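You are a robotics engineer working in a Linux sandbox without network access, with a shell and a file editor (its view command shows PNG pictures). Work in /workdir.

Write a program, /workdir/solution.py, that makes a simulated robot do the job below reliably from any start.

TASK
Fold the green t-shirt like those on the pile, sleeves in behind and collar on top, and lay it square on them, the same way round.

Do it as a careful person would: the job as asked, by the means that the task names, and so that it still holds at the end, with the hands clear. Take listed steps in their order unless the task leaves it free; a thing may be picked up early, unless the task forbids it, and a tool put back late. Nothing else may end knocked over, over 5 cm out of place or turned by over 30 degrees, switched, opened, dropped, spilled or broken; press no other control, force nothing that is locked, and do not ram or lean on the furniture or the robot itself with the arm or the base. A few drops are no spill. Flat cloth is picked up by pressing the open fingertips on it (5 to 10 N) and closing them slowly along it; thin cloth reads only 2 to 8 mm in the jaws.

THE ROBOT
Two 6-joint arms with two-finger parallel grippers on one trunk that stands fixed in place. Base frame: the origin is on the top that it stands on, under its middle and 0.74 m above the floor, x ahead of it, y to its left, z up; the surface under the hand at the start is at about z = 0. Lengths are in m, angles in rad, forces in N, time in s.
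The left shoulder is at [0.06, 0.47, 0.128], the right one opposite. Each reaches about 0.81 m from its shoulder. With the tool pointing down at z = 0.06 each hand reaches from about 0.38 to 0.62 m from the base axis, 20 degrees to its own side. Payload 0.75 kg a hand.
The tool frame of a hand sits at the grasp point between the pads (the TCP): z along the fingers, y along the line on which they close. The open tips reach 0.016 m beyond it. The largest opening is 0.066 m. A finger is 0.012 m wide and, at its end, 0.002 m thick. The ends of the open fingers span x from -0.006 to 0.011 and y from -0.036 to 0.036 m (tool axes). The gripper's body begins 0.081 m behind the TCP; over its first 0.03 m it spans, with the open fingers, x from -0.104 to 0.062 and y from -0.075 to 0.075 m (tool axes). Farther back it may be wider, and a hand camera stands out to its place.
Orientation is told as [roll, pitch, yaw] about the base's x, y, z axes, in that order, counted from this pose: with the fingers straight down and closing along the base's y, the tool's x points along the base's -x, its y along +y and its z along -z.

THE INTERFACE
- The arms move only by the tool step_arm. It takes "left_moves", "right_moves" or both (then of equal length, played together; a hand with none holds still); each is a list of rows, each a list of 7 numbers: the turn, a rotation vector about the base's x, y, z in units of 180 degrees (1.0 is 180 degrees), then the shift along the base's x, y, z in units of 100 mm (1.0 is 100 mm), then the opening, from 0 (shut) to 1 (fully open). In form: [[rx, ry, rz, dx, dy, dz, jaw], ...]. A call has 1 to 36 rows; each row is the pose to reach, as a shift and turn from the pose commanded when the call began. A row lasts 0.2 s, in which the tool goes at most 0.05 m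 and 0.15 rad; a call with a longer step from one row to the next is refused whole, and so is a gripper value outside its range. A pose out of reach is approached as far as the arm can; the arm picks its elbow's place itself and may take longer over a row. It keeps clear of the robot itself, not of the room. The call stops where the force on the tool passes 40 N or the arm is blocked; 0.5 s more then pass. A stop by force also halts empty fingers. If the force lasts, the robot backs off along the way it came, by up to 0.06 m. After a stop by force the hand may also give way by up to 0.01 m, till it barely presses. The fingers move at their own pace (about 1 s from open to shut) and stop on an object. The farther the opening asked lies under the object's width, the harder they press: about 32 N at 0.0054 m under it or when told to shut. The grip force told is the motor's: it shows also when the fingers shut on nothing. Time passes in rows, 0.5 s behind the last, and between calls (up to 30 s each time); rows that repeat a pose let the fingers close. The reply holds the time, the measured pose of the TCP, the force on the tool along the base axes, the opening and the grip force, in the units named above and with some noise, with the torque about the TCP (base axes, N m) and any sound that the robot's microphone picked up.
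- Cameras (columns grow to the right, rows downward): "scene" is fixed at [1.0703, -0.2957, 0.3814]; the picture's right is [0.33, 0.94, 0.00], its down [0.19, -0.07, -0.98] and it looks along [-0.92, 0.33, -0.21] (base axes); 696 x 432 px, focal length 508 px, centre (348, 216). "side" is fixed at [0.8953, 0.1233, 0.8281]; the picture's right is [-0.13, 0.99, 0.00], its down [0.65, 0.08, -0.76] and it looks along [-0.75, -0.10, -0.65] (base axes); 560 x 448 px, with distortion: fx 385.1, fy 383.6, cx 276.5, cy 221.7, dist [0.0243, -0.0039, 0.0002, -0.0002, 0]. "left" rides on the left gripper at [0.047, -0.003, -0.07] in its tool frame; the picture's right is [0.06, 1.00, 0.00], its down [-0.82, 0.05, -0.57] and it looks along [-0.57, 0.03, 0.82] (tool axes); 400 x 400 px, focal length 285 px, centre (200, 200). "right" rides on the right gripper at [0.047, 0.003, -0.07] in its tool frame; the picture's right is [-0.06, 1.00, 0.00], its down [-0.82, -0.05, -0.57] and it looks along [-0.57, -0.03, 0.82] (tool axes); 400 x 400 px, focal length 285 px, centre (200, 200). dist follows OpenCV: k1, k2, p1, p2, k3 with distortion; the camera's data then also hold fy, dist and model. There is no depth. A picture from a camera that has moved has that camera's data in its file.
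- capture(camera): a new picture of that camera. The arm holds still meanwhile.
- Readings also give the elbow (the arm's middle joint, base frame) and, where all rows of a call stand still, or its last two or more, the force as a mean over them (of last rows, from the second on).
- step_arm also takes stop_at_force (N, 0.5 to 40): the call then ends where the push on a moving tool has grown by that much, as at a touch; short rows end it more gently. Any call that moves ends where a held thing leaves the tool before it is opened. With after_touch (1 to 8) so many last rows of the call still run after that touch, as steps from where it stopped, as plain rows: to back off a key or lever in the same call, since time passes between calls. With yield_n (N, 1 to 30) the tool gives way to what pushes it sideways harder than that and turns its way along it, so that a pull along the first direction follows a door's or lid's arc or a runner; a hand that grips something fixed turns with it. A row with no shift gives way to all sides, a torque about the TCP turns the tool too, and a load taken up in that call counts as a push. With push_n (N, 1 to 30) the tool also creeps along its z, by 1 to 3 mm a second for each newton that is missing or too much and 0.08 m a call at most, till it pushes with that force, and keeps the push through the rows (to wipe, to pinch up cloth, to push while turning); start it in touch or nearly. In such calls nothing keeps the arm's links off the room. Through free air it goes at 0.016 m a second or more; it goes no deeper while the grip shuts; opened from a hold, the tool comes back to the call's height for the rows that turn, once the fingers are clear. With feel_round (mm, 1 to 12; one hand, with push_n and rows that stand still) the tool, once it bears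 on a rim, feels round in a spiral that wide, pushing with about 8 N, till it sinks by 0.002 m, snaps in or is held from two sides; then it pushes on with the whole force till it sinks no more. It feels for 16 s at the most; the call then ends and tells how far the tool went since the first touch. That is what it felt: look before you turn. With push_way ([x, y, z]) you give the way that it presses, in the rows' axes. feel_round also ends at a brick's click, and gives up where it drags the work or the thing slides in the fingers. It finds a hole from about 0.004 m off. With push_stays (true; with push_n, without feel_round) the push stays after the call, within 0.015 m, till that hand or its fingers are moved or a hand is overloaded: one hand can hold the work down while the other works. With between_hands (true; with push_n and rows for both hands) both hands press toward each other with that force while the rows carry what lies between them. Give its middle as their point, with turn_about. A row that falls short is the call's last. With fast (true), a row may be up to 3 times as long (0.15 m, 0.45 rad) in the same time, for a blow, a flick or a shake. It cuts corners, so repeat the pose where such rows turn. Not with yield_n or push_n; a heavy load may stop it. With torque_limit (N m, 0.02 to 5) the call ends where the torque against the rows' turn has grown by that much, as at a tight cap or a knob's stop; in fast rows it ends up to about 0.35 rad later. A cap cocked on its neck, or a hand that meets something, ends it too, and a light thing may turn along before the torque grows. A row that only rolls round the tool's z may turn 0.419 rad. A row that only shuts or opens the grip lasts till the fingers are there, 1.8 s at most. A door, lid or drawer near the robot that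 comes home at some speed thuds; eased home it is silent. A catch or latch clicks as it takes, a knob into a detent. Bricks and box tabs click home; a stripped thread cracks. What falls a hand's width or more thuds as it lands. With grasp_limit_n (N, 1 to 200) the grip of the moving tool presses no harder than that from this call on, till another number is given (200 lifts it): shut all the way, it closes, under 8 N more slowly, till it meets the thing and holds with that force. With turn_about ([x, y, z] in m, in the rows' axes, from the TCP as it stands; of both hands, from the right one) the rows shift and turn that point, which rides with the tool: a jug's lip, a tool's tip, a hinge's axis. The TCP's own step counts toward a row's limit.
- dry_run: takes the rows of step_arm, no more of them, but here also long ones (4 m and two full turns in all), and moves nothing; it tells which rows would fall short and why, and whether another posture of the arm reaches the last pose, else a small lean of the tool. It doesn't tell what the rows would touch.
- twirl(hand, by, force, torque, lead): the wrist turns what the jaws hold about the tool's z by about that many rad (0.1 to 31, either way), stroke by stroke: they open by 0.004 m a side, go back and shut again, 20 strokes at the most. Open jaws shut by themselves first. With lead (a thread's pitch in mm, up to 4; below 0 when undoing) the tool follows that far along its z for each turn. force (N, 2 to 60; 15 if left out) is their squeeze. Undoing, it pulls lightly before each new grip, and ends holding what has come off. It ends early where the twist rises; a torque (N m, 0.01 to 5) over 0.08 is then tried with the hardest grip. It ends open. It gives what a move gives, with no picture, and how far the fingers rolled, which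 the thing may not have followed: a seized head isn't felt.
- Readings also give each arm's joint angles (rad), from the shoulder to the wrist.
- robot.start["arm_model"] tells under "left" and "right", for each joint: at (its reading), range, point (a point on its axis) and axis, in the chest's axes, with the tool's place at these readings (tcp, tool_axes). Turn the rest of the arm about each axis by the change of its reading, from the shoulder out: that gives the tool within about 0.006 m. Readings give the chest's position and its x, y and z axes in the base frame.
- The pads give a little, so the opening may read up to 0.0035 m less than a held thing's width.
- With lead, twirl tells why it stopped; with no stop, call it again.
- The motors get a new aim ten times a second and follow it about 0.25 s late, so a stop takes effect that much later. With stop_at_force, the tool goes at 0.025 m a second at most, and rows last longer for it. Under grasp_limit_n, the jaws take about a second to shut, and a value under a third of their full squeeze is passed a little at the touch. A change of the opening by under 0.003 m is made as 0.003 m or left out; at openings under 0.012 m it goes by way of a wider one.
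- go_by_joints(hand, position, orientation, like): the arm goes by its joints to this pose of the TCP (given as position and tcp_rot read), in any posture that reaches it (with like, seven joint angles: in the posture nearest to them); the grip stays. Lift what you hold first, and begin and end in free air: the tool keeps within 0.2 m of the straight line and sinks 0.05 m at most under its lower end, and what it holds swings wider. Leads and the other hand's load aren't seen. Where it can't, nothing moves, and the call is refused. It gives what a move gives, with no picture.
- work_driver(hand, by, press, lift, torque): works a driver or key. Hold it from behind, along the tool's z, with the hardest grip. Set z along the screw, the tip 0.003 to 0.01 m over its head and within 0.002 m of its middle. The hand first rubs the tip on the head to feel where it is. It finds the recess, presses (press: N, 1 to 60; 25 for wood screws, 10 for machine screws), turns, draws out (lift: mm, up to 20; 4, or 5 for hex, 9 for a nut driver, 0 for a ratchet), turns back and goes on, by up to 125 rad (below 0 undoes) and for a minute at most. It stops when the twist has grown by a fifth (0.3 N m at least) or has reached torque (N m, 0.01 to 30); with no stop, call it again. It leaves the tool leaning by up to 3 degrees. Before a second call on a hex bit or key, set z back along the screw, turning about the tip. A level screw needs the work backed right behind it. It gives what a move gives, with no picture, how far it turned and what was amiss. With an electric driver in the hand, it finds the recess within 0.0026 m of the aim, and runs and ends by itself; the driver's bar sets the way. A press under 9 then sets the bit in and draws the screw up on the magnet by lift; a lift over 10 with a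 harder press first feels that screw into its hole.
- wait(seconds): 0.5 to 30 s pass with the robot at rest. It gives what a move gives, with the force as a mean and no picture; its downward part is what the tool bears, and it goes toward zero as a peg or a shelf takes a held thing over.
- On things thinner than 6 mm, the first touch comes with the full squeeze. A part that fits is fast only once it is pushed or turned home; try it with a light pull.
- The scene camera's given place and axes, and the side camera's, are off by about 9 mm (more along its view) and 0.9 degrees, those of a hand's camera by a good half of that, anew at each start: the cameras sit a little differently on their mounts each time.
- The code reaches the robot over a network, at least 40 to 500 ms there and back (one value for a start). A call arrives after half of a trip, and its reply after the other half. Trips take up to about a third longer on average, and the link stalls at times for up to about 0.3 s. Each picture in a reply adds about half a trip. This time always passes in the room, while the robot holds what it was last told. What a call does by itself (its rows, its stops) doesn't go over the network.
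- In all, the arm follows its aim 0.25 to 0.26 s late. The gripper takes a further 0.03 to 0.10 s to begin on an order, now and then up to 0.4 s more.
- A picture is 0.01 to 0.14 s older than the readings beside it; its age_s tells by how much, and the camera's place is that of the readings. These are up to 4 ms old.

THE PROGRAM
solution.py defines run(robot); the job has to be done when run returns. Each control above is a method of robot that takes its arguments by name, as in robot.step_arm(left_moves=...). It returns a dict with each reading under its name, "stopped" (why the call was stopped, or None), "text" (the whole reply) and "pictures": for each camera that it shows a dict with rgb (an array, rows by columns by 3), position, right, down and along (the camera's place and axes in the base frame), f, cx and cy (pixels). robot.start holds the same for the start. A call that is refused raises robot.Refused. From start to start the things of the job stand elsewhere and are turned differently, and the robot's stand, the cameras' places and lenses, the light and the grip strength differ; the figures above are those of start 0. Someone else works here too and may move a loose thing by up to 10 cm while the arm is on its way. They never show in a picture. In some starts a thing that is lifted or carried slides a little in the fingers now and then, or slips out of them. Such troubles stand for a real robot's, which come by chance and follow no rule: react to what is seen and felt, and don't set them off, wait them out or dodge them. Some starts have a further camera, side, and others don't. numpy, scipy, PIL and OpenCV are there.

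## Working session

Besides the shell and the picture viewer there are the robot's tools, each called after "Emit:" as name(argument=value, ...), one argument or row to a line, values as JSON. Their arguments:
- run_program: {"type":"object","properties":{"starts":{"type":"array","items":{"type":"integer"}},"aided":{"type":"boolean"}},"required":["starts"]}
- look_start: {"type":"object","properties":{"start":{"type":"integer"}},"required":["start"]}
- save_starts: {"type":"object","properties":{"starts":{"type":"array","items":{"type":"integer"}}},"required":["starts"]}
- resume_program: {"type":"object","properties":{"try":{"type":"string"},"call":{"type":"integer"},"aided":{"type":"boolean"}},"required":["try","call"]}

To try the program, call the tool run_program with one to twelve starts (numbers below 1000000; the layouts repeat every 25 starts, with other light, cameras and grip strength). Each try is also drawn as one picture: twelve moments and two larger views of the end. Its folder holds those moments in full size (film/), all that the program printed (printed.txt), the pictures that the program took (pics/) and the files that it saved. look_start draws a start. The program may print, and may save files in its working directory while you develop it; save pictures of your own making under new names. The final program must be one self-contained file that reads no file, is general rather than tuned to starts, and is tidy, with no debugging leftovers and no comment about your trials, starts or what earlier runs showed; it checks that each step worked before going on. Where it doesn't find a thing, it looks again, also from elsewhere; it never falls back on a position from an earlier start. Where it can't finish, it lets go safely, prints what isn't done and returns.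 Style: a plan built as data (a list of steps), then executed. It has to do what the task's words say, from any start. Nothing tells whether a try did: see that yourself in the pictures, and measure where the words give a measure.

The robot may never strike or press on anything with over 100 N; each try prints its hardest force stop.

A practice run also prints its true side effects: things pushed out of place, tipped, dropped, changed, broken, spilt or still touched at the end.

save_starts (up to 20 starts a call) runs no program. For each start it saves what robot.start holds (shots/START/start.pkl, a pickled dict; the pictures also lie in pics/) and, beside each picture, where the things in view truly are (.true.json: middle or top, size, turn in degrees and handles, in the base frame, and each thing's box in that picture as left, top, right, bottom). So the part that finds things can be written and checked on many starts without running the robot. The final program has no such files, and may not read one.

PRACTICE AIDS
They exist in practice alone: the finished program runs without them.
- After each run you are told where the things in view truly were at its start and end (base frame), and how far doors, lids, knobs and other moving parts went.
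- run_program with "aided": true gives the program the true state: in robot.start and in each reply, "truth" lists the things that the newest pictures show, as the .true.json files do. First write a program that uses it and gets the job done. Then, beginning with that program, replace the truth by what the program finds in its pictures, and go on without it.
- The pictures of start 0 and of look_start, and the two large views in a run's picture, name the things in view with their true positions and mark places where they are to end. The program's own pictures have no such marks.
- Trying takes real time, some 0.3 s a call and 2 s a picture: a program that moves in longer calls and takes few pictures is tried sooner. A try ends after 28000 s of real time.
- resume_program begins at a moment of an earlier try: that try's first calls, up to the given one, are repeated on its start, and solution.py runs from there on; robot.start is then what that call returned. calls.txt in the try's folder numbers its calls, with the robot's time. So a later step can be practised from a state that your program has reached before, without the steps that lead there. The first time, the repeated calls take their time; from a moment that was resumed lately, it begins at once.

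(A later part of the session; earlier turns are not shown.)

```bash
cd /workdir && cat src/d_*.py src/e_*.py src/f_*.py
```

```text
# Calibration views for the left hand (the right one mirrors them): camera, aim on the table, wrist roll.
INNER_VIEWS = [((0.30, 0.14, 0.55), (0.30, -0.05), -2.8), ((0.42, 0.15, 0.40), (0.28, 0.05), -1.9),
               ((0.22, 0.12, 0.42), (0.22, 0.0), -1.0), ((0.24, 0.16, 0.36), (0.38, 0.0), 0.0),
               ((0.36, 0.20, 0.45), (0.36, 0.12), 1.0), ((0.28, 0.10, 0.38), (0.15, 0.02), 1.9),
               ((0.42, 0.18, 0.52), (0.36, 0.05), 2.8)]
OUTER_VIEWS = [((0.36, 0.42, 0.52), (0.36, 0.36), -2.6), ((0.45, 0.40, 0.38), (0.40, 0.45), -1.5),
               ((0.30, 0.48, 0.36), (0.42, 0.38), -0.5), ((0.30, 0.36, 0.36), (0.42, 0.42), 0.5),
               ((0.42, 0.50, 0.40), (0.34, 0.30), 1.5), ((0.40, 0.36, 0.50), (0.42, 0.42), 2.4),
               ((0.30, 0.40, 0.55), (0.25, 0.15), 2.8)]


def view_pose(hand, camera, target, roll):
    s = SIDE[hand]
    return looking(hand, np.array(camera) * [1, s, 1], np.array(target) * [1, s], roll * s)


def home(hand, gap=MAX_GAP):
    return np.array([0.33, 0.44 * SIDE[hand], 0.28, 0.0, 0.0, 0.0, gap])


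def tour(rig):
    rig.move({hand: [home(hand)] for hand in HANDS}, 0.09)
    stops = list(zip(INNER_VIEWS, OUTER_VIEWS[::-1]))
    stops += [(outer, inner) for inner, outer in stops[::-1]]
    views = []
    for stop in stops:
        poses = {hand: view_pose(hand, *spot) for hand, spot in zip(HANDS, stop)}
        rig.move({hand: [poses[hand]] * 3 for hand in HANDS}, 0.09)
        views += [rig.look(hand) for hand in HANDS]
    return views


# ---------------------------------------------------------- seeing the cloth

TABLE_GRID = Grid((-0.05, -0.72), (0.84, 0.72), 0.002)
GREEN, YELLOW, ORANGE, BARE, ANY = range(5)
PILE_HEIGHT, PILE_HALF = 0.042, np.array([0.1145, 0.0945])
# The flat shirt: hem to collar, and half of the body's and of the collar's width.
SHIRT_LENGTH, BODY_HALF, COLLAR_HALF = 0.42, 0.152, 0.047


def tones(rgb):
    """Logarithms of red over green and blue over green, and of the brightness."""
    logs = np.log(cv2.GaussianBlur(rgb.astype(np.float32), (0, 0), 0.8) + 4)
    return logs[..., 0] - logs[..., 1], logs[..., 2] - logs[..., 1], logs[..., 1]


def sort_colours(rgb):
    """Masks of the green cloth, the yellow print, the pile's orange and the bare top in a hand camera's picture."""
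    red, blue, light = tones(rgb)
    warm = (red > -0.05) & (red < 0.33) & (blue < -0.08) & (blue > -0.55) & (light > 4.2)
    table = [np.median(t[warm]) if warm.sum() > 2000 else usual
             for t, usual in ((red, 0.12), (blue, -0.25), (light, 5.1))]
    margin = np.interp(light, (4.8, 5.45), (0.27, 0.13))  # colours pale in bright light
    red, blue, light = red - table[0], blue - table[1], light - table[2]
    green = (red < -margin) & (blue + 0.55 * red < 0.08) & (light > -2.6)
    yellow = (blue < -0.45) & (red > -0.15) & (red < 0.3) & (light > -1.2)
    orange = ~yellow & (red > 0.19) & (blue < -0.12) & (light > -2.0)
    return green, yellow, orange, ~green & ~yellow & ~orange & (light > -1.05), np.ones_like(green)


def votes(views, z):
    """For each colour and each cell of the level z, how many pictures show the cell in that colour."""
    counts = np.zeros((5, *TABLE_GRID.shape))
    for view in views:
        uv = view.project(TABLE_GRID.points(z)).astype(np.float32)
        for count, mask in zip(counts, sort_colours(view.rgb)):
            count += cv2.remap(np.float32(mask & (view.clear > 0)), uv, None, cv2.INTER_LINEAR) > 0.5
    return counts


def disc(radius):
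    return cv2.getStructuringElement(cv2.MORPH_ELLIPSE, (2 * radius + 1, 2 * radius + 1))


def patch(mask, weight):
    """The connected part of the mask that holds the most weight, without its holes."""
    mask = cv2.morphologyEx(np.uint8(mask), cv2.MORPH_CLOSE, disc(2))
    labels, count = ndimage.label(cv2.morphologyEx(mask, cv2.MORPH_OPEN, disc(1)))
    weights = np.bincount(labels.ravel(), weight.ravel(), count + 1)[1:]
    return ndimage.binary_fill_holes(labels == 1 + weights.argmax()) if count and weights.max() > 0 else labels < 0


class Footprint:
    """Cloth of these colours with its outline on the level z, put together from several pictures."""

    def __init__(self, views, z=0.006, colours=(GREEN,)):
        counts, grid = votes(views, z), TABLE_GRID
        own = counts[list(colours)].sum(0)
        mask = patch(2 * (own + counts[YELLOW]) > counts[:ANY].sum(0), own > 0)
        self.views, self.points, self.emblem = views, grid.xy[mask], grid.xy[mask & (counts[YELLOW] > own)]
        self.area, self.emblem_area = len(self.points) * grid.cell ** 2, len(self.emblem) * grid.cell ** 2
        self.found = self.area > 0.004
        self.whole = self.found and (counts[ANY][cv2.dilate(np.uint8(mask), disc(2)) > 0] == 0).sum() < 20
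        if self.found:
            self.centre = self.points.mean(0)
            contour = max(cv2.findContours(np.uint8(mask), cv2.RETR_EXTERNAL, cv2.CHAIN_APPROX_NONE)[0], key=len)
            self.outline = grid.metres(contour[:, 0])

    def tip(self, scores):
        """The best-scoring point of the outline, and the way from it into the cloth."""
        point = self.outline[np.argmax(scores)]
        return point, unit(self.points[np.linalg.norm(self.points - point, axis=1) < 0.05].mean(0) - point)

    def hem(self, depth=0.12, rough=0.0, spread=180):
        """The end that looks most like the lower edge of a flat body, within so many degrees of a rough heading: its
        two corners, the way from it up the body, and the share by which the cloth there differs from a rectangle."""
        points, cell, width = self.points[::3], 3 * TABLE_GRID.cell ** 2, 2 * BODY_HALF
        options = []
        for angle in rough + np.radians(np.arange(-spread, spread, 2)):
            u, v = axes_2d(angle) @ points.T
            end = np.sort(u)[round(0.01 * width / cell)] - 0.01
            band = u < end + depth
            middle = np.median(v[band])
            inside = (band & (u > end) & (np.abs(v - middle) < BODY_HALF)).sum()
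            options.append((1 + (band.sum() - 2 * inside) * cell / (width * depth), angle, end, middle))
        misfit, angle, end, middle = min(options)
        u, v = axes_2d(angle) @ self.outline.T
        corners = [self.outline[np.argmax(side * v - u + (np.hypot(u - end, v - middle - side * BODY_HALF) < 0.08))]
                   for side in (1, -1)]
        return corners, towards(angle), misfit

    def collar(self, up, middle):
        """The middle between the collar's two points at the end that `up` leads to, looked for near the line
        through `middle`."""
        u, v = axes_2d(heading(up)) @ (self.outline - middle).T
        across = np.arange(-0.13, 0.13, 0.001)
        top = ndimage.gaussian_filter1d([u[np.abs(v - a) < 0.002].max(initial=u.min()) for a in across], 1.5)
        tries = np.arange(-0.05, 0.05, 0.001)[:, None]
        outer, points, inner = (np.interp(tries + share * COLLAR_HALF * np.array([1, -1]), across, top)
                                for share in (1.45, 0.95, 0.4))
        dips = np.minimum(points - inner, 0.012).sum(1) + 0.5 * np.minimum(points - outer, 0.008).sum(1)
        best = np.argmax(ndimage.gaussian_filter1d(dips, 2.0) + 0.2 * points.min(1))
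        return middle + points[best].mean() * up + tries[best] * left_of(up)

    def box(self, rough):
        """The rectangle that holds nearly all of the cloth: its place (x, y, a heading near the rough one),
        half its length and width, and how far any cloth sticks out of it."""
        boxes = []
        for angle in rough + np.radians(np.arange(-35, 35, 0.5)):
            low, high = np.percentile(self.points[::3] @ axes_2d(angle).T, (1.5, 98.5), axis=0)
            boxes.append((np.r_[(low + high) / 2 @ axes_2d(angle), angle], (high - low) / 2 / 0.97))
        place, half = min(boxes, key=lambda box: box[1].prod())
        return place, half, (np.abs(within(place, self.outline)) - half).max()


def within(place, points):
    """The points in the axes of a place (x, y, heading)."""
    return (points - place[:2]) @ axes_2d(place[2]).T


def pile_place(pile):
    """Middle and heading of the collar end of a folded shirt's footprint; None if it does not look like one."""
    if pile.whole and 0.7 < pile.area / (4 * PILE_HALF.prod()) < 1.4 and pile.emblem_area > 0.0004:
        return pile.box(heading(pile.centre - pile.emblem.mean(0)))[0]
    return None


class Layout:
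    """The axes of the shirt as it lies flat: from the middle of its collar, u points up the body and v across."""

    def __init__(self, shirt, collar, hem):
        self.shirt, self.collar, self.hem = shirt, collar, hem
        self.length, self.up = norm(collar - hem), unit(collar - hem)
        self.place, self.across = np.r_[collar, heading(self.up)], left_of(self.up)
        self.u, self.v = within(self.place, shirt.outline).T

    def point(self, u, v):
        return self.collar + u * self.up + v * self.across

    def hand(self, side):
        """The hand on the side where v has this sign."""
        return "left" if side * self.across[1] > 0 else "right"

    def edge(self, side, u, band=0.01):
        """How far out the cloth reaches on one side, about the level u."""
        return (side * self.v[np.abs(self.u - u) < band]).max(initial=0.0)

    def top(self, v):
        return self.u[np.abs(self.v - v) < 0.003].max(initial=-self.length)

    def bottom(self, v):
        return self.u[np.abs(self.v - v) < 0.003].min(initial=0.0)

    def is_open(self):
        """Whether the whole body lies spread out, however the sleeves may lie."""
        edges = np.array([[self.edge(side, u) for side in (1, -1)] for u in (-0.23, -0.27, -0.32)])
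        return (abs(self.length - SHIRT_LENGTH) < 0.055 and np.abs(edges - BODY_HALF).max() < 0.035
                and edges.sum(1).min() > 0.265 and min(self.edge(side, -0.12) for side in (1, -1)) > 0.125)


def flat_layout(shirt):
    corners, up, _ = shirt.hem()
    hem = np.mean(corners, axis=0)
    return Layout(shirt, shirt.collar(up, hem), hem)


def half_layout(shirt, facing):
    """The axes of the shirt when it is folded in half, its collar roughly facing that way; the fold is its hem."""
    corners, up, _ = shirt.hem(0.04, heading(facing), 20)
    fold = np.mean(corners, axis=0)
    fold += up * np.percentile((shirt.points - fold) @ up, 0.5)
    return Layout(shirt, shirt.collar(up, fold), fold)


def parcel_layout(shirt, facing):
    """The axes of the folded shirt: along its edges, and through the print on its chest."""
    if shirt.emblem_area < 0.001:
        raise Trouble("the shirt's front is not on top")
    place, half, _ = shirt.box(heading(facing))
    middle = place[:2] + within(place, shirt.emblem.mean(0))[1] * left_of(towards(place[2]))
    return Layout(shirt, middle + half[0] * towards(place[2]), middle - half[0] * towards(place[2]))


# ------------------------------------------------------ looking and pinching

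SURVEY_VIEW = ((0.34, 0.18, 0.57), (0.35, 0.07), 2.9)
SEARCH_SPOTS = [(x, y * side) for x, y in ((0.35, 0.35), (0.55, 0.2), (0.2, 0.2), (0.5, 0.5)) for side in (1, -1)]


def other(hand):
    return HANDS[1 - HANDS.index(hand)]


def nearer_hand(xy):
    return "left" if xy[1] > 0 else "right"


def rise(rig, hands, z=0.13):
    """Take the hands that are near the table straight up, without haste."""
    low = [hand for hand in hands if rig.aim[hand][Z] < z - 0.02]
    if low:
        rig.move({hand: [changed(rig.aim[hand], z=z)] for hand in low})


def park(rig, *hands):
    away = [hand for hand in hands if norm(rig.aim[hand][:3] - home(hand)[:3]) > 0.05]
    if away:
        rise(rig, away)
        rig.move({h: [changed(rig.aim[h], z=max(rig.aim[h][Z], 0.25)), home(h)] for h in away}, QUICK)


def survey(rig):
    """A picture from each hand of the table between the arms."""
    rise(rig, HANDS)
    rig.move({hand: [view_pose(hand, *SURVEY_VIEW)] * 2 for hand in HANDS}, QUICK)
    return [rig.look(hand) for hand in HANDS]


def overlook(rig, hand, xy, height=0.47):
    """A picture of this place from above, or from as nearly above it as the hand can get."""
    back = unit(SHOULDER[hand][:2] - xy)
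    poses = (looking(hand, at(xy + pull * back, height), xy, 2.8 * SIDE[hand], 0.8) for pull in np.arange(0, 0.6, 0.04))
    pose = next((pose for pose in poses if pose is not None), None)
    if pose is not None:
        if SIDE[hand] * (pose[1] - rig.aim[other(hand)][1]) < 0.3:
            park(rig, other(hand))
        rise(rig, [hand], 0.19)
        rig.move({hand: [pose] * 2}, QUICK)
    return rig.look(hand)


def see_shirt(rig, z, views):
    """The green shirt's footprint in these pictures; looks from other places too until all of it has been seen."""
    shirt = Footprint(views, z)
    for spot in SEARCH_SPOTS:
        if shirt.whole:
            break
        spot = (shirt.centre + spot) / 2 if shirt.found else np.array(spot)
        shirt = Footprint(shirt.views + [overlook(rig, nearer_hand(spot), spot)], z)
    if not shirt.found:
        raise Trouble("cannot see the green shirt")
    return shirt


def pinch_pose(hand, xy, closing, gap, z=0.0, to_turn=0.0):
    """Fingertips on the level z about xy, closing as nearly that way as they can, with room in the wrist to turn
    by so much afterwards; and a cost for the compromise."""
    out = outward(hand, xy)
    wanted = nearest_yaw(heading(closing) + math.pi / 2, out - to_turn / 2)
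    options = [(math.inf, None)]
    for swing in (0.0, 0.2, -0.2, 0.4, -0.4, 0.6, -0.6, 0.9, -0.9, 1.2, -1.2):
        along = towards(nearest_yaw(wanted + swing, out))
        for lean in np.arange(0.0, 0.8, 0.05):
            pose = fingertips(at(xy, z), lean * along, wanted + swing, gap)
            if reachable(hand, pose) and reachable(hand, changed(pose, z=z + 0.05)):
                options.append((abs(swing) + 0.7 * lean, pose))
                break
    return min(options, key=lambda option: option[0])


def best_pinch(xy, closing, gap, z=0.0):
    """The hand that pinches best there, and its pose."""
    options = {hand: pinch_pose(hand, xy, closing, gap, z) for hand in HANDS}
    hand = min(HANDS, key=lambda h: options[h][0] + 0.3 * norm(xy - SHOULDER[h][:2]))
    return hand, options[hand][1]


def mirror_twist(closing, crease):
    """How far a wrist must turn for its jaws to become their own mirror image about the crease."""
    return -wrap(2 * (heading(closing) - heading(crease)))


def jaw_line(pose):
    return towards(pose[YAW] + math.pi / 2)


def pinch(rig, poses):
    """Press the open fingertips on the cloth and close them slowly along it."""
    if any(pose is None for pose in poses.values()):
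        raise Trouble("the cloth is out of reach")
    park(rig, *(hand for hand in HANDS if hand not in poses and rig.aim[hand][GAP] > 0))
    rise(rig, poses)
    rig.move({h: [changed(p, p[:2] + (0.0, 0.07 * SIDE[h]), p[Z] + 0.15), changed(p, z=p[Z] + 0.06),
                  changed(p, z=p[Z] + 0.035)] for h, p in poses.items()}, (QUICK, STEADY, GENTLE))
    rig.move({h: [changed(p, z=p[Z] + 0.004)] for h, p in poses.items()}, SLOW, loaded=True)
    rig.play({h: [rig.aim[h]] * 4 + [changed(rig.aim[h], gap=0.0)] for h in poses}, push_n=7)
    for _ in range(2):
        if any(rig.gap(hand) > 0.02 for hand in poses):
            rig.play({h: [changed(rig.aim[h], gap=0.0)] for h in poses}, loaded=True)
    for hand in poses:
        rig.aim[hand][GAP] = 0.0
    if any(rig.gap(hand) < 0.001 for hand in poses):
        raise Miss("the fingers shut on nothing")


def let_go(rig, ways, gap=0.03):
    """Open these hands, and draw each one its way out of the cloth."""
    rig.play({hand: [changed(rig.aim[hand], gap=gap)] for hand in ways}, loaded=True)
    rig.move({h: [changed(rig.aim[h], rig.aim[h][:2] + way, rig.aim[h][Z] + 0.015, gap)] for h, way in ways.items()},
             GENTLE, loaded=True)


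def release(rig):
    """Set down whatever the hands still hold, and lift them clear."""
    shut = [hand for hand in HANDS if rig.aim[hand][GAP] < 0.015]
    try:
        high = [hand for hand in shut if rig.gap(hand) > 0.001 and rig.aim[hand][Z] > 0.16]
        if high:
            rig.move({hand: [changed(rig.aim[hand], z=0.14)] for hand in high})
    finally:
        if shut:
            let_go(rig, {hand: np.zeros(2) for hand in shut}, 0.04)
        rise(rig, HANDS)


def upright(position, yaw):
    """A pose with shut fingers that point down."""
    return np.r_[position, 0.0, 0.0, yaw, 0.0]


class Bar:
    """Both hands holding the cloth, their fingertips moved like the ends of a level bar that comes to point along
    `line` (from the right hand to the left one). Each wrist turns with the bar, and by its twist on top of that;
    each hand leans toward the other by its slant."""

    def __init__(self, rig, line, twists=(0.0, 0.0), slants=(0.0, 0.0)):
        self.rig, self.line = rig, line
        self.twists, self.slants = dict(zip(HANDS, twists)), dict(zip(HANDS, slants))
        self.yaws = {hand: rig.aim[hand][YAW] for hand in HANDS}
        left, right = self.ends()
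        self.middle, self.width = (left + right) / 2, norm(left - right)
        self.spin = wrap(heading(line) - heading(left - right))

    def ends(self):
        return [tip_of(self.rig.where(hand))[:2] for hand in HANDS]

    def pose(self, hand, middle, z, share=1.0, lean=np.zeros(2)):
        way = SIDE[hand] * towards(heading(self.line) - (1 - share) * self.spin)
        tip, yaw = at(middle + self.width / 2 * way, z), self.yaws[hand] + share * (self.spin + self.twists[hand])
        return fingertips(tip, fitted(hand, fingertips(tip, lean - self.slants[hand] * way, yaw))[LEAN], yaw)

    def go(self, stops, pace, loaded=True):
        self.rig.move({hand: [self.pose(hand, *stop) for stop in stops] for hand in HANDS}, pace, loaded)

    def hoist(self, middle, z):
        self.go([(self.middle, 0.065, 0.0), ((self.middle + middle) / 2, 0.025 + 0.6 * z, 0.5), (middle, z)],
                (STEADY, BRISK, BRISK), loaded=False)

    def tension(self):
        forces = np.subtract(self.rig.reading["right_force"], self.rig.reading["left_force"])
        return forces[:2] @ self.line / 2
```

```bash
cd /workdir && cat src/g_*.py src/h_*.py
```

```text
# ---------------------------------------------------------- sliding the pile
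# Only one arm reaches the pile where it stands, and it takes two to lay a folded shirt on it. So the pile is
# pushed between the arms and back again. Its place is a vector: x, y and the heading of its collar end.

PUSH_LEANS = (0.35, 0.45, 0.25, 0.55, 0.15, 0.05)
PUSH_LENGTHS = (0.03, 0.06, 0.1, 0.14, 0.17, 0.2, 0.23, 0.28, 0.34, 0.42)
PUSH_BENDS = (0.0, -0.8, 0.8, -1.8, 1.8, -2.8, 2.8)
PUSH_HEIGHT, SLANT, SPIN_ARM, RUN_UP = 0.01, 0.12, 0.112, 0.035
POLE = np.zeros(2)
FIXTURES = np.array([centre + radius * towards(a) for a in np.arange(0, 6.28, 0.2) for centre, radius in
                     ((POLE, 0.06), (SHOULDER["left"][:2], 0.115), (SHOULDER["right"][:2], 0.115))])


def see_pile(rig, near, stacked):
    """The pile's place, from a look at where it is expected and, if need be, at the rest of the table."""
    look = dict(z=PILE_HEIGHT + 0.014, colours=(GREEN, ORANGE)) if stacked else dict(
        z=PILE_HEIGHT - 0.004, colours=(ORANGE,))
    for spot in [near[:2], *np.array(SEARCH_SPOTS)]:
        for height in (0.47, 0.53):
            pile = Footprint([overlook(rig, nearer_hand(spot), spot, height)], **look)
            if pile_place(pile) is not None:
                return pile
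            if not pile.found:
                break
            spot = pile.centre
    raise Trouble("cannot see the pile")


def push_for(start, goal):
    """How two fingertips slide the pile along the arc from start to goal: the face's inward heading and the spot
    on it, in the pile's axes, and what the push costs; None if the pile would not follow."""
    spin, dx, dy = wrap(goal[2] - start[2]), goal[0] - start[0], goal[1] - start[1]
    length, way = math.hypot(dx, dy), math.atan2(dy, dx) - start[2] - spin / 2
    face = round(way / (math.pi / 2)) % 4
    slant = wrap(way - face * math.pi / 2)
    depth, half = PILE_HALF[face % 2], PILE_HALF[1 - face % 2]
    offset = -(SPIN_ARM ** 2 * spin / max(length, 1e-6) + depth * math.sin(slant)) / math.cos(slant)
    if abs(slant) > SLANT or abs(spin) > length / 0.3 or abs(offset) > (0.012 if face == 2 else half - 0.055):
        return None
    inward = face * math.pi / 2
    cost = 0.25 + length * (1 + 1.5 * abs(slant)) + 0.3 * abs(spin)
    return inward, np.array([-depth, offset]) @ axes_2d(inward), cost


def arc_places(start, goal, count):
    spin = wrap(goal[2] - start[2])
    chords = [share * np.sinc(share * spin / (2 * math.pi)) / np.sinc(spin / (2 * math.pi))
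              * (goal[:2] - start[:2]) @ axes_2d((share - 1) * spin / 2) for share in np.linspace(0, 1, count)]
    return [np.r_[start[:2] + chord, start[2] + share * spin] for chord, share in zip(chords, np.linspace(0, 1, count))]


def clearance(place, obstacles):
    return (np.abs(within(place, obstacles)) - PILE_HALF).max(1).min()


def push_track(start, goal, obstacles):
    """The hand, the poses (with a run-up) and the last direction of that push; None if it is blocked or out of reach."""
    inward, spot, _ = push_for(start, goal)
    places = arc_places(start, goal, 3 + int(norm(goal[:2] - start[:2]) / 0.05))
    if min(clearance(place, obstacles) for place in places) < min(0.01, clearance(start, obstacles) - 0.002):
        return None
    places.insert(0, start)
    ways = [towards(place[2] + inward) for place in places]
    tips = [place[:2] + spot @ axes_2d(place[2]) for place in places]
    tips[0] = tips[0] - RUN_UP * ways[0]
    if np.linalg.norm(obstacles - tips[0], axis=1).min() < 0.05 or min(norm(tip - POLE) for tip in tips) < 0.16:
        return None
    for lean, hand in itertools.product(PUSH_LEANS, sorted(HANDS, key=lambda h: norm(tips[0] - SHOULDER[h][:2]))):
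        yaw = nearest_yaw(heading(ways[0]), outward(hand, (tips[0] + tips[-1]) / 2))
        if lean > 0.4 and towards(yaw) @ ways[0] < 0 or max(norm(tip - SHOULDER[hand][:2]) for tip in tips) > 0.7:
            continue
        poses = [fingertips(at(tip, PUSH_HEIGHT), lean * way, yaw + wrap(heading(way) - heading(ways[0])), MAX_GAP)
                 for tip, way in zip(tips, ways)]
        if all(reachable(hand, pose) for pose in [changed(poses[0], z=0.07)] + poses):
            return hand, poses, ways[-1]
    return None


def offset_of(place, goal):
    return np.abs(np.r_[place[:2] - goal[:2], wrap(place[2] - goal[2])])


def first_push(start, goal, slack, obstacles):
    """Where the first push leads on the cheapest route found to well within `slack` of the goal."""
    ends = [goal + 0.55 * slack * corner for corner in itertools.product((0, -1, 1), repeat=3)]
    queue, visited, order = [(0.0, 0, 0.0, [start])], set(), itertools.count(1)
    while queue and len(visited) < 2500:
        _, _, cost, route = heapq.heappop(queue)
        place = route[-1]
        cell, arrived = tuple(np.round(place / (0.02, 0.02, 0.12))), np.all(offset_of(place, goal) < 0.6 * slack)
        if cell in visited and not arrived or len(route) > 1 and not push_track(*route[-2:], obstacles):
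            continue
        if arrived:
            return route[1]
        visited.add(cell)
        squares = [np.r_[place[:2] + length * towards(place[2] + (face * math.pi + bend * length) / 2),
                         place[2] + bend * length]
                   for face, length, bend in itertools.product(range(4), PUSH_LENGTHS, PUSH_BENDS)]
        for number, stop in enumerate(ends + squares):
            push, left = push_for(place, stop), offset_of(stop, goal)
            if push:
                to_come = 2.5 * norm(left[:2]) + 0.4 * left[2] + 0.3 * (number >= len(ends))
                heapq.heappush(queue, (cost + push[-1] + to_come, next(order), cost + push[-1], route + [stop]))
    raise Trouble("found no way to slide the pile")


def shove(rig, hand, poses, way):
    """One push; where the fingers are held up on the way, it just ends there."""
    park(rig, other(hand))
    rise(rig, [hand], 0.19)
    rig.move({hand: [changed(poses[0], z=0.21), changed(poses[0], z=0.055)]}, (QUICK, STEADY))
    rig.move({hand: poses[:1]}, SLOW)
    rig.play(rig.rows({hand: poses[1:]}, 0.02), loaded=True)
    clear = changed(rig.aim[hand], rig.aim[hand][:2] - RUN_UP * way, rig.aim[hand][Z] + 0.01)
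    rig.move({hand: [clear, changed(clear, z=0.19)]})


def slide_pile(job, goal, slack, obstacles=FIXTURES):
    """Push the pile until it is seen within `slack` of the goal."""
    for _ in range(12):
        if np.all(offset_of(job.pile, goal) < slack):
            return
        stop = first_push(job.pile, goal, slack, obstacles)
        job.pile_moved = True
        shove(job.rig, *push_track(job.pile, stop, obstacles))
        job.pile = pile_place(see_pile(job.rig, stop, job.stacked))
    raise Trouble("the pile does not go where it is pushed")


def send_pile_home(job, obstacles=FIXTURES):
    """Slide the pile to where it stood, erring away from the arm's base."""
    goal = job.pile_home.copy()
    while clearance(goal, FIXTURES) < 0.016:
        goal[:2] += 0.002 * unit(goal[:2] - SHOULDER[nearer_hand(goal)][:2])
    slide_pile(job, goal, np.array([0.018, 0.018, 0.2]), obstacles)
    job.pile_moved = False


# ----------------------------------------------------- laying the shirt flat

ALONG_X, ALONG_Y = np.eye(2)
HEM_HOLD, HEM_MISFIT, TANGLED, ROUNDS = 0.272, 0.155, 0.066, 18
FRONT, UNKNOWN, BACK = 1, 0, -1
TRAIL_VIEW = ((0.22, 0.18, 0.45), (0.32, 0.0), 0.0)
# The two ways to lay the shirt down between the arms: the x of its hem, and the way up its body.
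LAYS = ((0.145, ALONG_X), (0.59, -ALONG_X))
# Tracks of the fingertips. For shaking: x and height. For laying: distance from where the hem is to end, and height.
SHAKE_OUT = [(0.5, 0.51), (0.38, 0.41)] * 2 + [(0.63, 0.43)] * 2 + [(0.46, 0.285), (0.32, 0.145), (0.22, 0.02)]
TURN_OVER = [(0.05, 0.47)] * 2 + [(0.2, 0.315), (0.34, 0.185), (0.44, 0.285)]
LAY_DOWN = [(0.46, 0.47)] * 3 + [(0.29, 0.305), (0.14, 0.145), (0.04, 0.02), (0.0, 0.011)]


def hoist_and_drag(rig, hand):
    """Shake the shirt from one hand and draw it over the table, so that its lowest point trails; returns the way."""
    start, end = np.array([0.175, -0.07 * SIDE[hand]]), np.array([0.495, 0.165 * SIDE[hand]])
    top, dip, middle, low = (upright(at(xy, z), rig.aim[hand][YAW]) for xy, z in (
        (start, 0.58), (start, 0.36), (0.6 * start + 0.4 * end, 0.5), (end, 0.18)))
    rig.move({hand: [changed(rig.aim[hand], z=0.15), top, dip, top, dip, top, top, middle, low]},
             [STEADY, BRISK] + [QUICK] * 4 + [STEADY] * 3)
    return unit(end - start)


def spread(job):
    """Stretch the shirt between both hands, shake it out and lay it down toward the robot."""
    bar, middle = Bar(job.rig, ALONG_Y), np.array([0.39, job.lane])
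    bar.width = min(bar.width, 0.4)
    bar.hoist(middle, 0.49)
    while bar.width < 0.52 and bar.tension() < 4.5:
        bar.width += 0.025
        bar.go([(middle, 0.49)], STEADY)
    bar.width = norm(np.subtract(*bar.ends()))
    bar.go([(np.array([x, middle[1]]), z) for x, z in SHAKE_OUT], [QUICK] * 4 + [BRISK] * 2 + [0.045] * 3)


def spread_by_ends(job, shirt, scores, hoists):
    """Hang the shirt from the best-scoring point of its outline and then from whatever hangs lowest, so many times
    in all, which finds two ends of it; then spread it by them."""
    rig = job.rig
    point, inward = shirt.tip(scores - 3 * np.maximum(0, 0.17 - shirt.outline[:, 0]))
    for count in range(1, hoists + 3):
        depth = 0.035 if count == 1 and hoists > 1 else 0.018  # a heap's outline looks wider than it is
        hand, pose = best_pinch(point + depth * inward, inward, 0.048)
        pinch(rig, {hand: pose})
        way, free = hoist_and_drag(rig, hand), other(hand)
        rig.move({free: [view_pose(free, *TRAIL_VIEW)] * 2}, QUICK)
        trail = Footprint([rig.look(free)])
        if not trail.found:
            raise Trouble("lost sight of the shirt")
        point, inward = trail.tip(-trail.outline @ way)
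        pose = pinch_pose(free, point + 0.018 * inward, inward, 0.045)[1]
        if count >= hoists and pose is not None and norm(point - rig.aim[hand][:2]) > 0.22:
            pinch(rig, {free: pose})
            return spread(job)
        release(rig)
    raise Trouble("found no two ends of the shirt")


def spread_again(job, shirt):
    """Spread the shirt by what hung lowest the last time and the point farthest from that."""
    lowest = shirt.tip(shirt.outline[:, 0])
    tips = [lowest, shirt.tip(np.linalg.norm(shirt.outline - lowest[0], axis=1))]
    options = [(math.inf, None)]
    for pair in (tips, tips[::-1]):
        span = pair[0][0] - pair[1][0]
        spin = wrap(heading(ALONG_Y) - heading(span))
        costs, poses = zip(*(pinch_pose(hand, point + 0.018 * inward, inward, 0.045, to_turn=spin)
                             for hand, (point, inward) in zip(HANDS, pair)))
        if span[1] > -0.05 and norm(span) > 0.22:
            options.append((sum(costs) + abs(spin), poses))
    poses = min(options, key=lambda option: option[0])[1]
    if poses is None:
        raise Trouble("the ends of the shirt are out of reach")
    pinch(job.rig, dict(zip(HANDS, poses)))
    spread(job)


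def hem_hold(corners, up, face):
    """The best way to take the hem's corners so that the shirt comes to lie face up: the poses, the lay, and whether
    that turns the shirt over; or None."""
    options = [(math.inf, None)]
    for pair, lay in itertools.product((corners, corners[::-1]), LAYS):
        span = pair[0] - pair[1]
        spin = wrap(heading(ALONG_Y) - heading(span))
        flips = bool(towards(heading(up) + spin) @ lay[1] < 0)
        ways = [unit(up - SIDE[hand] * unit(span)) for hand in HANDS]
        costs, poses = zip(*(pinch_pose(hand, corner + 0.016 * way, way, 0.04, 0.0, spin + flips * mirror_twist(way, span))
                             for hand, corner, way in zip(HANDS, pair, ways)))
        if span[1] > -0.08 and abs(spin) < 2.3 and norm(span) > 0.2 and flips == (face != FRONT):
            options.append((sum(costs) + 0.5 * abs(spin), (dict(zip(HANDS, poses)), lay, flips)))
    return min(options, key=lambda option: option[0])[1]


def lay_by_hem(job, poses, lay, flips):
    """Let the shirt hang from the corners of its hem, and lay it down collar first."""
    pinch(job.rig, poses)
    hem, up, hem_line = np.array([lay[0], job.lane]), lay[1], poses["left"][:2] - poses["right"][:2]
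    bar = Bar(job.rig, ALONG_Y, [flips * mirror_twist(jaw_line(poses[hand]), hem_line) for hand in HANDS])
    bar.width = HEM_HOLD
    stops = [(hem + distance * up, z) for distance, z in (LAY_DOWN if flips else TURN_OVER + LAY_DOWN)]
    bar.hoist(hem + 0.25 * up, 0.47)
    bar.go(stops, [BRISK] + [STEADY] * (len(stops) - 1))
    let_go(job.rig, {hand: 0.03 * SIDE[hand] * ALONG_Y - 0.015 * up for hand in HANDS}, 0.04)


def face_of(layout):
    """Which side of the body is up. A print right at the far end from the hem is on a part that has flopped over."""
    if layout.shirt.emblem_area < 0.0006:
        return BACK if layout.length > 0.33 else UNKNOWN
    return FRONT if within(layout.place, layout.shirt.emblem.mean(0))[0] < -0.06 else BACK


def lay_flat(job):
    """Work the shirt open until it lies flat and face up between the arms."""
    spreads = lays = 0
    for _ in range(ROUNDS):
        job.check_time()
        shirt = job.shirt()
        layout, (corners, up, misfit) = flat_layout(shirt), shirt.hem()
        if face_of(layout) == FRONT and layout.is_open() and abs(layout.up[0]) > 0.95:
            return
        hold = hem_hold(corners, up, face_of(layout))
        try:
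            if hold and misfit < HEM_MISFIT and shirt.area > TANGLED and lays < 5:
                spreads, lays = 0, lays + (1 if layout.length > 0.33 or spreads else 2)
                lay_by_hem(job, *hold)
            elif spreads % 3 and shirt.area > TANGLED:
                spreads += 1
                spread_again(job, shirt)
            elif spreads:
                spreads = 1
                spread_by_ends(job, shirt, shirt.outline[:, 0], 1)
            else:
                spreads, lays = 1, 0
                reach = np.linalg.norm(shirt.outline - shirt.centre, axis=1)
                spread_by_ends(job, shirt, reach, 1 if shirt.area > TANGLED else 2)
        except Trouble:
            spreads = 0
        release(job.rig)
    raise Trouble("could not get the shirt to lie flat")
```

```bash
cd /workdir && cat src/i_*.py src/j_*.py; cat dev/harness.py dev/e8.py dev/r7.py dev/c1.py
```

```text
# ------------------------------------------------------- folding and stacking
# Both folds are made in the air: the shirt hangs from the two ends of a crease, and is laid down so that what is
# beyond the crease comes to lie behind the front. First the lower half goes behind, then both sides with the sleeves.

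HALF_LENGTH, SIDE_CREASE, EDGE_HOLD = 0.222, 0.095, 0.012
PARKING = np.array([0.585, 0.0, math.pi / 2])
MEETING, MEETING_SLACK = np.array([0.32, 0.0]), np.array([0.025, 0.03, 0.2])
# Tracks of the fingertips: how far toward the held crease from the middle of where the shirt is to lie, how high
# over it, and how much the fingers lean back. The side fold goes out to lay the far side down, and returns over it.
HALF_TRACK = np.array([(-0.14, 0.285, 0.0), (-0.14, 0.225, 0.0), (-0.02, 0.11, 0.1), (0.07, 0.03, 0.4),
                       (0.108, 0.016, 0.4)])
SIDE_TRACK = np.array([(0.02, 0.365, 0.3), (0.02, 0.335, 0.3), (-0.11, 0.195, 0.6), (-0.145, 0.185, 0.7),
                       (-0.04, 0.11, 0.35), (0.04, 0.03, 0.3), (0.065, 0.02, 0.3)])
STACK_SLACKS = (0.014, 0.016, 0.018, 0.02, 0.022, 0.025)


def pinch_crease(rig, spots, level, gap, line, goal):
    """Pinch the ends of a crease, closing across it, with room in the wrists to turn it along `line` at the goal.
    Hands that are close lean toward each other to keep their bodies apart; more so one that has to face the other
    with its bulky side."""
    span = spots["left"] - spots["right"]
    spin, poses, slants = wrap(heading(line) - heading(span)), {}, []
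    for hand in HANDS:
        out, start, end = SIDE[hand] * unit(span), outward(hand, spots[hand]), outward(hand, goal)
        yaw, best = start + wrap(heading(out) - start), 0.15
        if max(abs(yaw - start), abs(yaw + spin - end)) > 2.75:
            yaw, best = start + wrap(heading(-out) - start), 0.35
        options = ((fingertips(at(spots[hand], level + 0.004), tilt * towards(start) - slant * out, yaw, gap), slant)
                   for tilt in (0.0, 0.12, 0.24, 0.36)
                   for slant in best * (norm(span) < 0.22) + np.array([0, -0.05, 0.1, -0.1, 0.2, 0.3]))
        poses[hand], slant = next((option for option in options if reachable(hand, option[0])), (None, 0.0))
        slants.append(slant)
    pinch(rig, poses)
    bar = Bar(rig, line, slants=slants)
    bar.width += 0.012
    return bar


def lay_crease(bar, level, middle, way, track):
    """Hoist the cloth, turn it in the air and lay it down about this middle, with the held crease on `way`'s side."""
    stops = [(middle + along * way, level + z, 1.0, -lean * way) for along, z, lean in track]
    start, top = stops[0][:2]
    lift = [(bar.middle, bar.rig.aim["left"][Z] + 0.05, 0.0)]
    if abs(bar.spin) > 0.5:
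        lift += [(bar.middle + share * (start - bar.middle), top, share) for share in (0.0, 0.33, 0.67)]
    bar.go(lift + stops[:1], STEADY)
    bar.go(stops[1:], [STEADY] * (len(stops) - 4) + [GENTLE] * 3)
    let_go(bar.rig, {hand: 0.035 * way for hand in HANDS}, 0.035)


def fold_in_half(job):
    """Take the side seams at mid-height, and lay the shirt down on its own lower half."""
    layout = flat_layout(job.shirt())
    job.demand(layout.is_open(), "the shirt no longer lies flat", 0)
    job.facing = ALONG_X * np.sign(layout.up[0])
    spots = {layout.hand(side): layout.point(-HALF_LENGTH, side * (layout.edge(side, -HALF_LENGTH) - EDGE_HOLD))
             for side in (1, -1)}
    middle = np.array([0.315, 0.0]) - 0.04 * left_of(job.facing)
    lay_crease(pinch_crease(job.rig, spots, 0.0, 0.04, ALONG_Y, middle), 0.0, middle, -job.facing, HALF_TRACK)


def lay_folded(job, layout, level, place, to_level, track):
    """Hang the shirt from its side crease and lay it at this place, with both sides behind it."""
    inner = min(SIDE_CREASE, layout.edge(1, -layout.length / 2) - 0.025)
    ends = layout.top(inner) - 0.028, layout.bottom(inner) + 0.014
    spots = {hand: layout.point(u, min(SIDE_CREASE, layout.edge(1, u) - EDGE_HOLD)) for hand, u in zip(HANDS, ends)}
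    up = towards(place[2])
    bar = pinch_crease(job.rig, spots, level, 0.048, up, place[:2])
    lay_crease(bar, to_level, place[:2] + (sum(ends) + layout.length) / 2 * up, left_of(up), track)
    job.facing = up


def fold_sides(job):
    """Fold the sides and sleeves behind, and put the shirt down beyond where the pile is to come."""
    layout = half_layout(job.shirt(0.01), job.facing)
    job.demand(layout.shirt.emblem_area > 0.001, "the shirt's front is not on top", 0)
    job.demand(abs(layout.length - 2 * PILE_HALF[0]) < 0.022, "the shirt is not folded at the right length", 3)
    job.demand(min(layout.edge(side, 0.03 - layout.length) for side in (1, -1)) > 0.13, "a side is rolled in", 3)
    lay_folded(job, layout, 0.0, PARKING, 0.0, np.maximum(SIDE_TRACK, (-0.12, 0.0, 0.0)))


def fetch_pile(job):
    """Slide the pile to the middle between the arms, where both hands reach over it."""
    shirt = job.shirt(0.015)
    if not job.pile_moved:
        job.pile = job.pile_home = pile_place(see_pile(job.rig, job.pile, False))
    goal = np.r_[MEETING, math.pi / 2 - 1.42 * np.sign(math.cos(job.pile_home[2]))]
    slide_pile(job, goal, MEETING_SLACK, np.vstack([FIXTURES, shirt.outline[::6], shirt.outline[::6] - (0.02, 0.0)]))


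def stack_errors(layout, pile):
    """How far the shirt reaches beyond the pile's edges: rows for the collar end, the lower end, the side of the held
    crease and the other side; each near both of its corners."""
    u, v = within(pile, layout.shirt.outline).T
    ends = [[(sign * u[np.abs(v - v.mean() - spot) < 0.008]).max(initial=0.0) - PILE_HALF[0] for spot in (0.05, -0.05)]
            for sign in (1, -1)]
    sides = [[(sign * v[np.abs(u - u.mean() - spot) < 0.008]).max(initial=0.0) - PILE_HALF[1] for spot in (0.07, -0.07)]
             for sign in (1, -1)]
    return np.array(ends + sides)


def stack(job):
    """Lay the shirt on the pile, and lay it anew, allowing for how it came to lie, until it lies square."""
    track = SIDE_TRACK.copy()
    for slack in STACK_SLACKS:
        level = PILE_HEIGHT * job.stacked
        layout = parcel_layout(job.shirt(level + 0.015), job.facing)
        lay_folded(job, layout, level, job.pile, PILE_HEIGHT, track)
        job.stacked = True
        errors = stack_errors(parcel_layout(job.shirt(PILE_HEIGHT + 0.015), job.facing), job.pile)
        if np.abs(errors).max() < slack:
            return
    raise Trouble("the shirt does not lie square on the pile")


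# ------------------------------------------------------------------- the job

TIME_LIMIT, MAX_SETBACKS = 2400.0, 8


class OutOfTime(Exception):
    """The job has taken too long."""


class Job:
    """What the steps know and hand on to each other."""

    def __init__(self, robot):
        self.rig, self.setbacks, self.views = Rig(robot), 0, []
        self.pile = self.pile_home = self.lane = self.facing = self.seen = None
        self.pile_moved = self.stacked = False

    def shirt(self, z=0.006):
        """The shirt's footprint on the level z; the last pictures serve if the arms have not moved since."""
        fresh = self.seen is not None and self.seen[0] is self.rig.reading
        shirt = see_shirt(self.rig, z, self.seen[1] if fresh else survey(self.rig))
        self.seen = self.rig.reading, shirt.views
        return shirt

    def check_time(self):
        if self.rig.reading["t"] > TIME_LIMIT:
            raise OutOfTime

    def demand(self, holds, complaint, patience):
        """Insist on something; a matter of neatness only up to so many setbacks (0: always)."""
        if not holds and not 0 < patience <= self.setbacks:
            raise Trouble(complaint)


def calibrate_arms(job):
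    job.views += tour(job.rig)
    error, matches = calibrate(job.views)
    job.demand(matches > 60, "too little to be seen for calibrating the arms", 1)
    job.rig.set_error(error)
    for view in job.views:
        view.correct(error[view.hand])


def find_pile(job):
    """Find the pile, and choose the y at which the shirt can be laid out clear of it."""
    pile = Footprint(job.views, PILE_HEIGHT - 0.004, (ORANGE,))
    if pile_place(pile) is None:
        pile = see_pile(job.rig, pile.centre if pile.found else np.array(SEARCH_SPOTS[0]), False)
    job.pile = job.pile_home = pile_place(pile)
    room = np.abs(pile.outline[pile.outline[:, 0] < 0.45, 1]).min(initial=1.0)
    job.lane = np.sign(job.pile[1]) * np.clip(room - 0.31, -0.04, 0.0)


def clear_lane(job):
    """Before another try at folding: the shirt comes off the pile, and the pile goes back to its place."""
    if not job.pile_moved:
        return
    rig, shirt = job.rig, job.shirt(0.03)
    if job.stacked or clearance(job.pile, shirt.outline) < 0.01:
        away = np.array([0.33, -0.25 * np.sign(job.pile_home[1])])
        point, inward = shirt.tip(-np.linalg.norm(shirt.outline - away, axis=1))
        spot = point + 0.02 * inward
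        hand, pose = best_pinch(spot, inward, 0.045, PILE_HEIGHT * (clearance(job.pile, spot[None]) < 0))
        pinch(rig, {hand: pose})
        rig.move({hand: [upright(at(xy, z), pose[YAW]) for xy, z in ((spot, 0.5), (away, 0.55), (away, 0.15))]})
        release(rig)
        shirt, job.stacked = job.shirt(), False
    job.pile = pile_place(see_pile(rig, job.pile, False))
    send_pile_home(job, np.vstack([FIXTURES, shirt.outline[::6]]))


def return_pile(job):
    job.pile = pile_place(see_pile(job.rig, job.pile, True))
    send_pile_home(job)


def clear_hands(job):
    park(job.rig, *HANDS)


Step = namedtuple("Step", "task action back_to")
PLAN = [
    Step("calibrate the arms", calibrate_arms, calibrate_arms),
    Step("find the pile", find_pile, find_pile),
    Step("clear the space between the arms", clear_lane, clear_lane),
    Step("lay the shirt flat, face up", lay_flat, clear_lane),
    Step("fold its lower half behind", fold_in_half, clear_lane),
    Step("fold its sides and sleeves behind", fold_sides, clear_lane),
    Step("slide the pile between the arms", fetch_pile, fetch_pile),
    Step("lay the shirt on the pile", stack, clear_lane),
    Step("slide the pile back to its place", return_pile, return_pile),
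    Step("take the hands clear", clear_hands, clear_hands),
]


def execute(job):
    """Work through the plan; returns the steps that are left undone."""
    index = 0
    while index < len(PLAN) and job.setbacks <= MAX_SETBACKS:
        step = PLAN[index]
        try:
            job.check_time()
            step.action(job)
            index += 1
        except OutOfTime:
            break
        except (Trouble, job.rig.robot.Refused) as trouble:
            print(f"setback in '{step.task}': {trouble}")
            job.setbacks += 1
            release(job.rig)
            if not isinstance(trouble, Miss):
                index = [earlier.action for earlier in PLAN].index(step.back_to)
    return PLAN[index:]


def run(robot):
    job = Job(robot)
    for step in execute(job):
        print("not done:", step.task)

import time as _time, pickle as _pickle, builtins as _b, os as _os
np.set_printoptions(precision=3,suppress=True,linewidth=220)
_LOG=open('log.txt','w'); _W0=_time.time(); REC=[]
ST=int(re.findall(r'start(\d+)',_os.getcwd())[0]) if '_start' in _os.getcwd() else 0
def print(*a):
    _LOG.write(' '.join(str(x) for x in a)+'\n'); _LOG.flush()
class Spy:
    def __init__(s,robot):
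        global SPY
        SPY=s; s._r=robot; s.start=robot.start; s.Refused=robot.Refused; s.n=0; s.rig=None; s.truth=robot.start.get('truth')
    def __getattr__(s,name):
        def call(**k):
            res=getattr(s._r,name)(**k); s.n+=1
            if res.get('truth'): s.truth=res['truth']
            e={a:b for a,b in res.items() if a not in('text','pictures')}; e.update(call=name,n=s.n,args={a:b for a,b in k.items() if 'moves' not in a}); REC.append(e)
            if name!='capture':
                hs=[h for h in HANDS if h+'_moves' in k]
                print(f"  #{s.n} [{_time.time()-_W0:.0f}s t={res.get('t')}] rows={len(k[hs[0]+'_moves']) if hs else ''} {e['args']}",*[f"| {h[0]} {res[h+'_position']} F{res[h+'_force']} gap {res[h+'_finger_gap']}" for h in hs])
                extra=[l[:150] for l in res.get('text','').split('\n') if l and not l.startswith(('t:','left_','right_','chest','stops so far','left joints','right joints'))]
                if extra: print('      TEXT',extra)
            return res
        return call
    def shirt(s):
        t=[x for x in (s.truth or []) if 'green' in x['name']]
        return t[0] if t else None
def tru():
    t=SPY.shirt()
    if t: print('   TRUTH',t['own_corners'],t['neck'],t['lies_open'],t['top_z'])
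def slabs(): print('   SLABS',[(x['centre'],x.get('yaw')) for x in SPY.truth or [] if 'folded' in x['name']])
VIEWS=[]; TAG=['']
_look=Rig.look
def _spy_look(self,hand):
    v=_look(self,hand); VIEWS.append(dict(n=self.robot.n,hand=hand,joints=v.joints,rgb=v.rgb,focal=v.focal,centre=v.centre,mount=v.mount,mount_axes=v.mount_axes,error=self.error[hand].copy(),truth=self.robot.truth,tag=TAG[0])); return v
Rig.look=_spy_look
_play=Rig.play
def _spy_play(self,rows,loaded=False,**o):
    r=_play(self,rows,loaded,**o)
    if r: print('      ENDED',r)
    REC[-1]['aim']={h:rows[h][-1] for h in rows}; REC[-1]['where']={h:self.where(h) for h in HANDS}
    print('       off(mm)',*[f"{h[0]} {((self.where(h)-rows[h][-1])[:3]*1000).round(0)} aim {rows[h][-1]}" for h in rows])
    return r
Rig.play=_spy_play
def dump(**k): _pickle.dump(dict(rec=REC,views=VIEWS,**k),open('log.pkl','wb'))
def traced(name,after=None,tag=True):
    f=globals()[name]
    def g(*a,**k):
        print('>>',name,*[x for x in a if isinstance(x,(np.ndarray,float,int,str)) and np.size(x)<8])
        if tag: TAG[0]=name
        try: r=f(*a,**k)
        except Trouble as e:
            print('!!',name,repr(e)); raise
        if after: after(r,*a)
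        return r
    globals()[name]=g
_run=run
def _lay(l): return f"L {l.length:.3f} up {heading(l.up):.2f} hem {l.hem} edges {np.array([l.edge(s,u) for u in (-0.12,-0.23,-0.32) for s in (1,-1)])} open {l.is_open()} face {face_of(l)}"
_see=see_shirt
def see_shirt(rig,z,views):
    f=_see(rig,z,views); c,up,m=f.hem(); print(f'SHIRT #{SPY.n} t={rig.reading["t"]} area {f.area:.3f} bee {f.emblem_area:.4f} misfit {m:.3f}',_lay(flat_layout(f))); tru(); return f
for n_ in 'spread_by_ends spread_again fold_in_half fold_sides fetch_pile stack return_pile clear_lane'.split(): traced(n_)
def _bee(l): return within(l.place,l.shirt.emblem.mean(0)) if l.shirt.emblem_area else None
traced('half_layout',lambda l,*a: print('HALF L %.3f'%l.length,l.place,'edges',np.array([l.edge(s,u) for u in (0.03-l.length,-0.1) for s in (1,-1)]),'top',np.array([l.top(v) for v in (0.095,-0.095)]),'bee',_bee(l)),tag=False)
traced('parcel_layout',lambda l,*a: print('PARCEL L %.3f'%l.length,l.place,'box',l.shirt.box(l.place[2]),'edges',np.array([l.edge(s,u) for u in (-0.045,0.03-l.length) for s in (1,-1)]),'bee',_bee(l)),tag=False)
traced('stack_errors',lambda e,l,pile: (print('STACKERR',(e.ravel()*1000).round(0),'pile',pile),slabs()),tag=False)
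traced('pinch_crease',lambda bar,rig,*a: print('CREASE gaps',rig.gap('left'),rig.gap('right'),'width %.3f spin %.2f'%(bar.width,bar.spin),bar.slants),tag=False)
traced('lay_by_hem',lambda r,job,poses,lay,flips: print('HEMLAY',lay,flips))
traced('shove',lambda r,rig,hand,poses,way: print('PUSH',hand,'lean %.2f'%(poses[0][LEAN]@way),poses[0][:2],poses[-1][:2]))
def _sp(r,rig,near,st): p=pile_place(r); print('SEEN',p,'miss',p[:2]-near[:2]); slabs()
traced('see_pile',_sp)
for k_,s_ in enumerate(PLAN): PLAN[k_]=s_._replace(action=globals()[s_.action.__name__],back_to=globals()[s_.back_to.__name__]) if s_.action.__name__!='g' else s_
_demand=Job.demand
def demand(self,holds,complaint,patience):
    if not holds: print('DEMAND failed:',complaint)
    if GATES(complaint): _demand(self,holds,complaint,patience)
Job.demand=demand
_init=Job.__init__
def init(self,robot):
    global JOB
    _init(self,robot); JOB=self; prepare(self)
Job.__init__=init
import traceback as _tb
SKIP=28
def prepare(job): pass
def run(robot):
    configure()
    try: _run(Spy(robot))
    except Exception: print('CRASH',_tb.format_exc())
    finally:
        print('END',JOB.rig.reading['t'],_time.time()-_W0); tru(); slabs(); dump(error=JOB.rig.error,skip=SKIP)
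SKIP=0
def GATES(c): return True
def configure():
    global TIME_LIMIT,MAX_SETBACKS,STACK_SLACKS
    TIME_LIMIT,MAX_SETBACKS,STACK_SLACKS=1e4,0,(0.0,1.0)
    del PLAN[:2]
def prepare(job):
    job.rig.set_error({h:np.array(e) for h,e in ERRS[ST].items()}); job.lane=0.0
    job.pile=job.pile_home=np.array({3:(0.307,0.483,3.16),94:(0.293,-0.383,0.02)}[ST])
def shot(): SPY.capture(camera='scene')
_go=Bar.go
def go(self,stops,pace,loaded=True):
    _go(self,stops,pace,loaded)
    if TAG[0] in('fold_sides','stack'): shot()
Bar.go=go
_lf=lay_folded
def lay_folded(job,*a): _lf(job,*a); job.shirt(0.05); shot()
def GATES(c): return True
def configure():
    global TIME_LIMIT,MAX_SETBACKS
    TIME_LIMIT,MAX_SETBACKS=700,3
```

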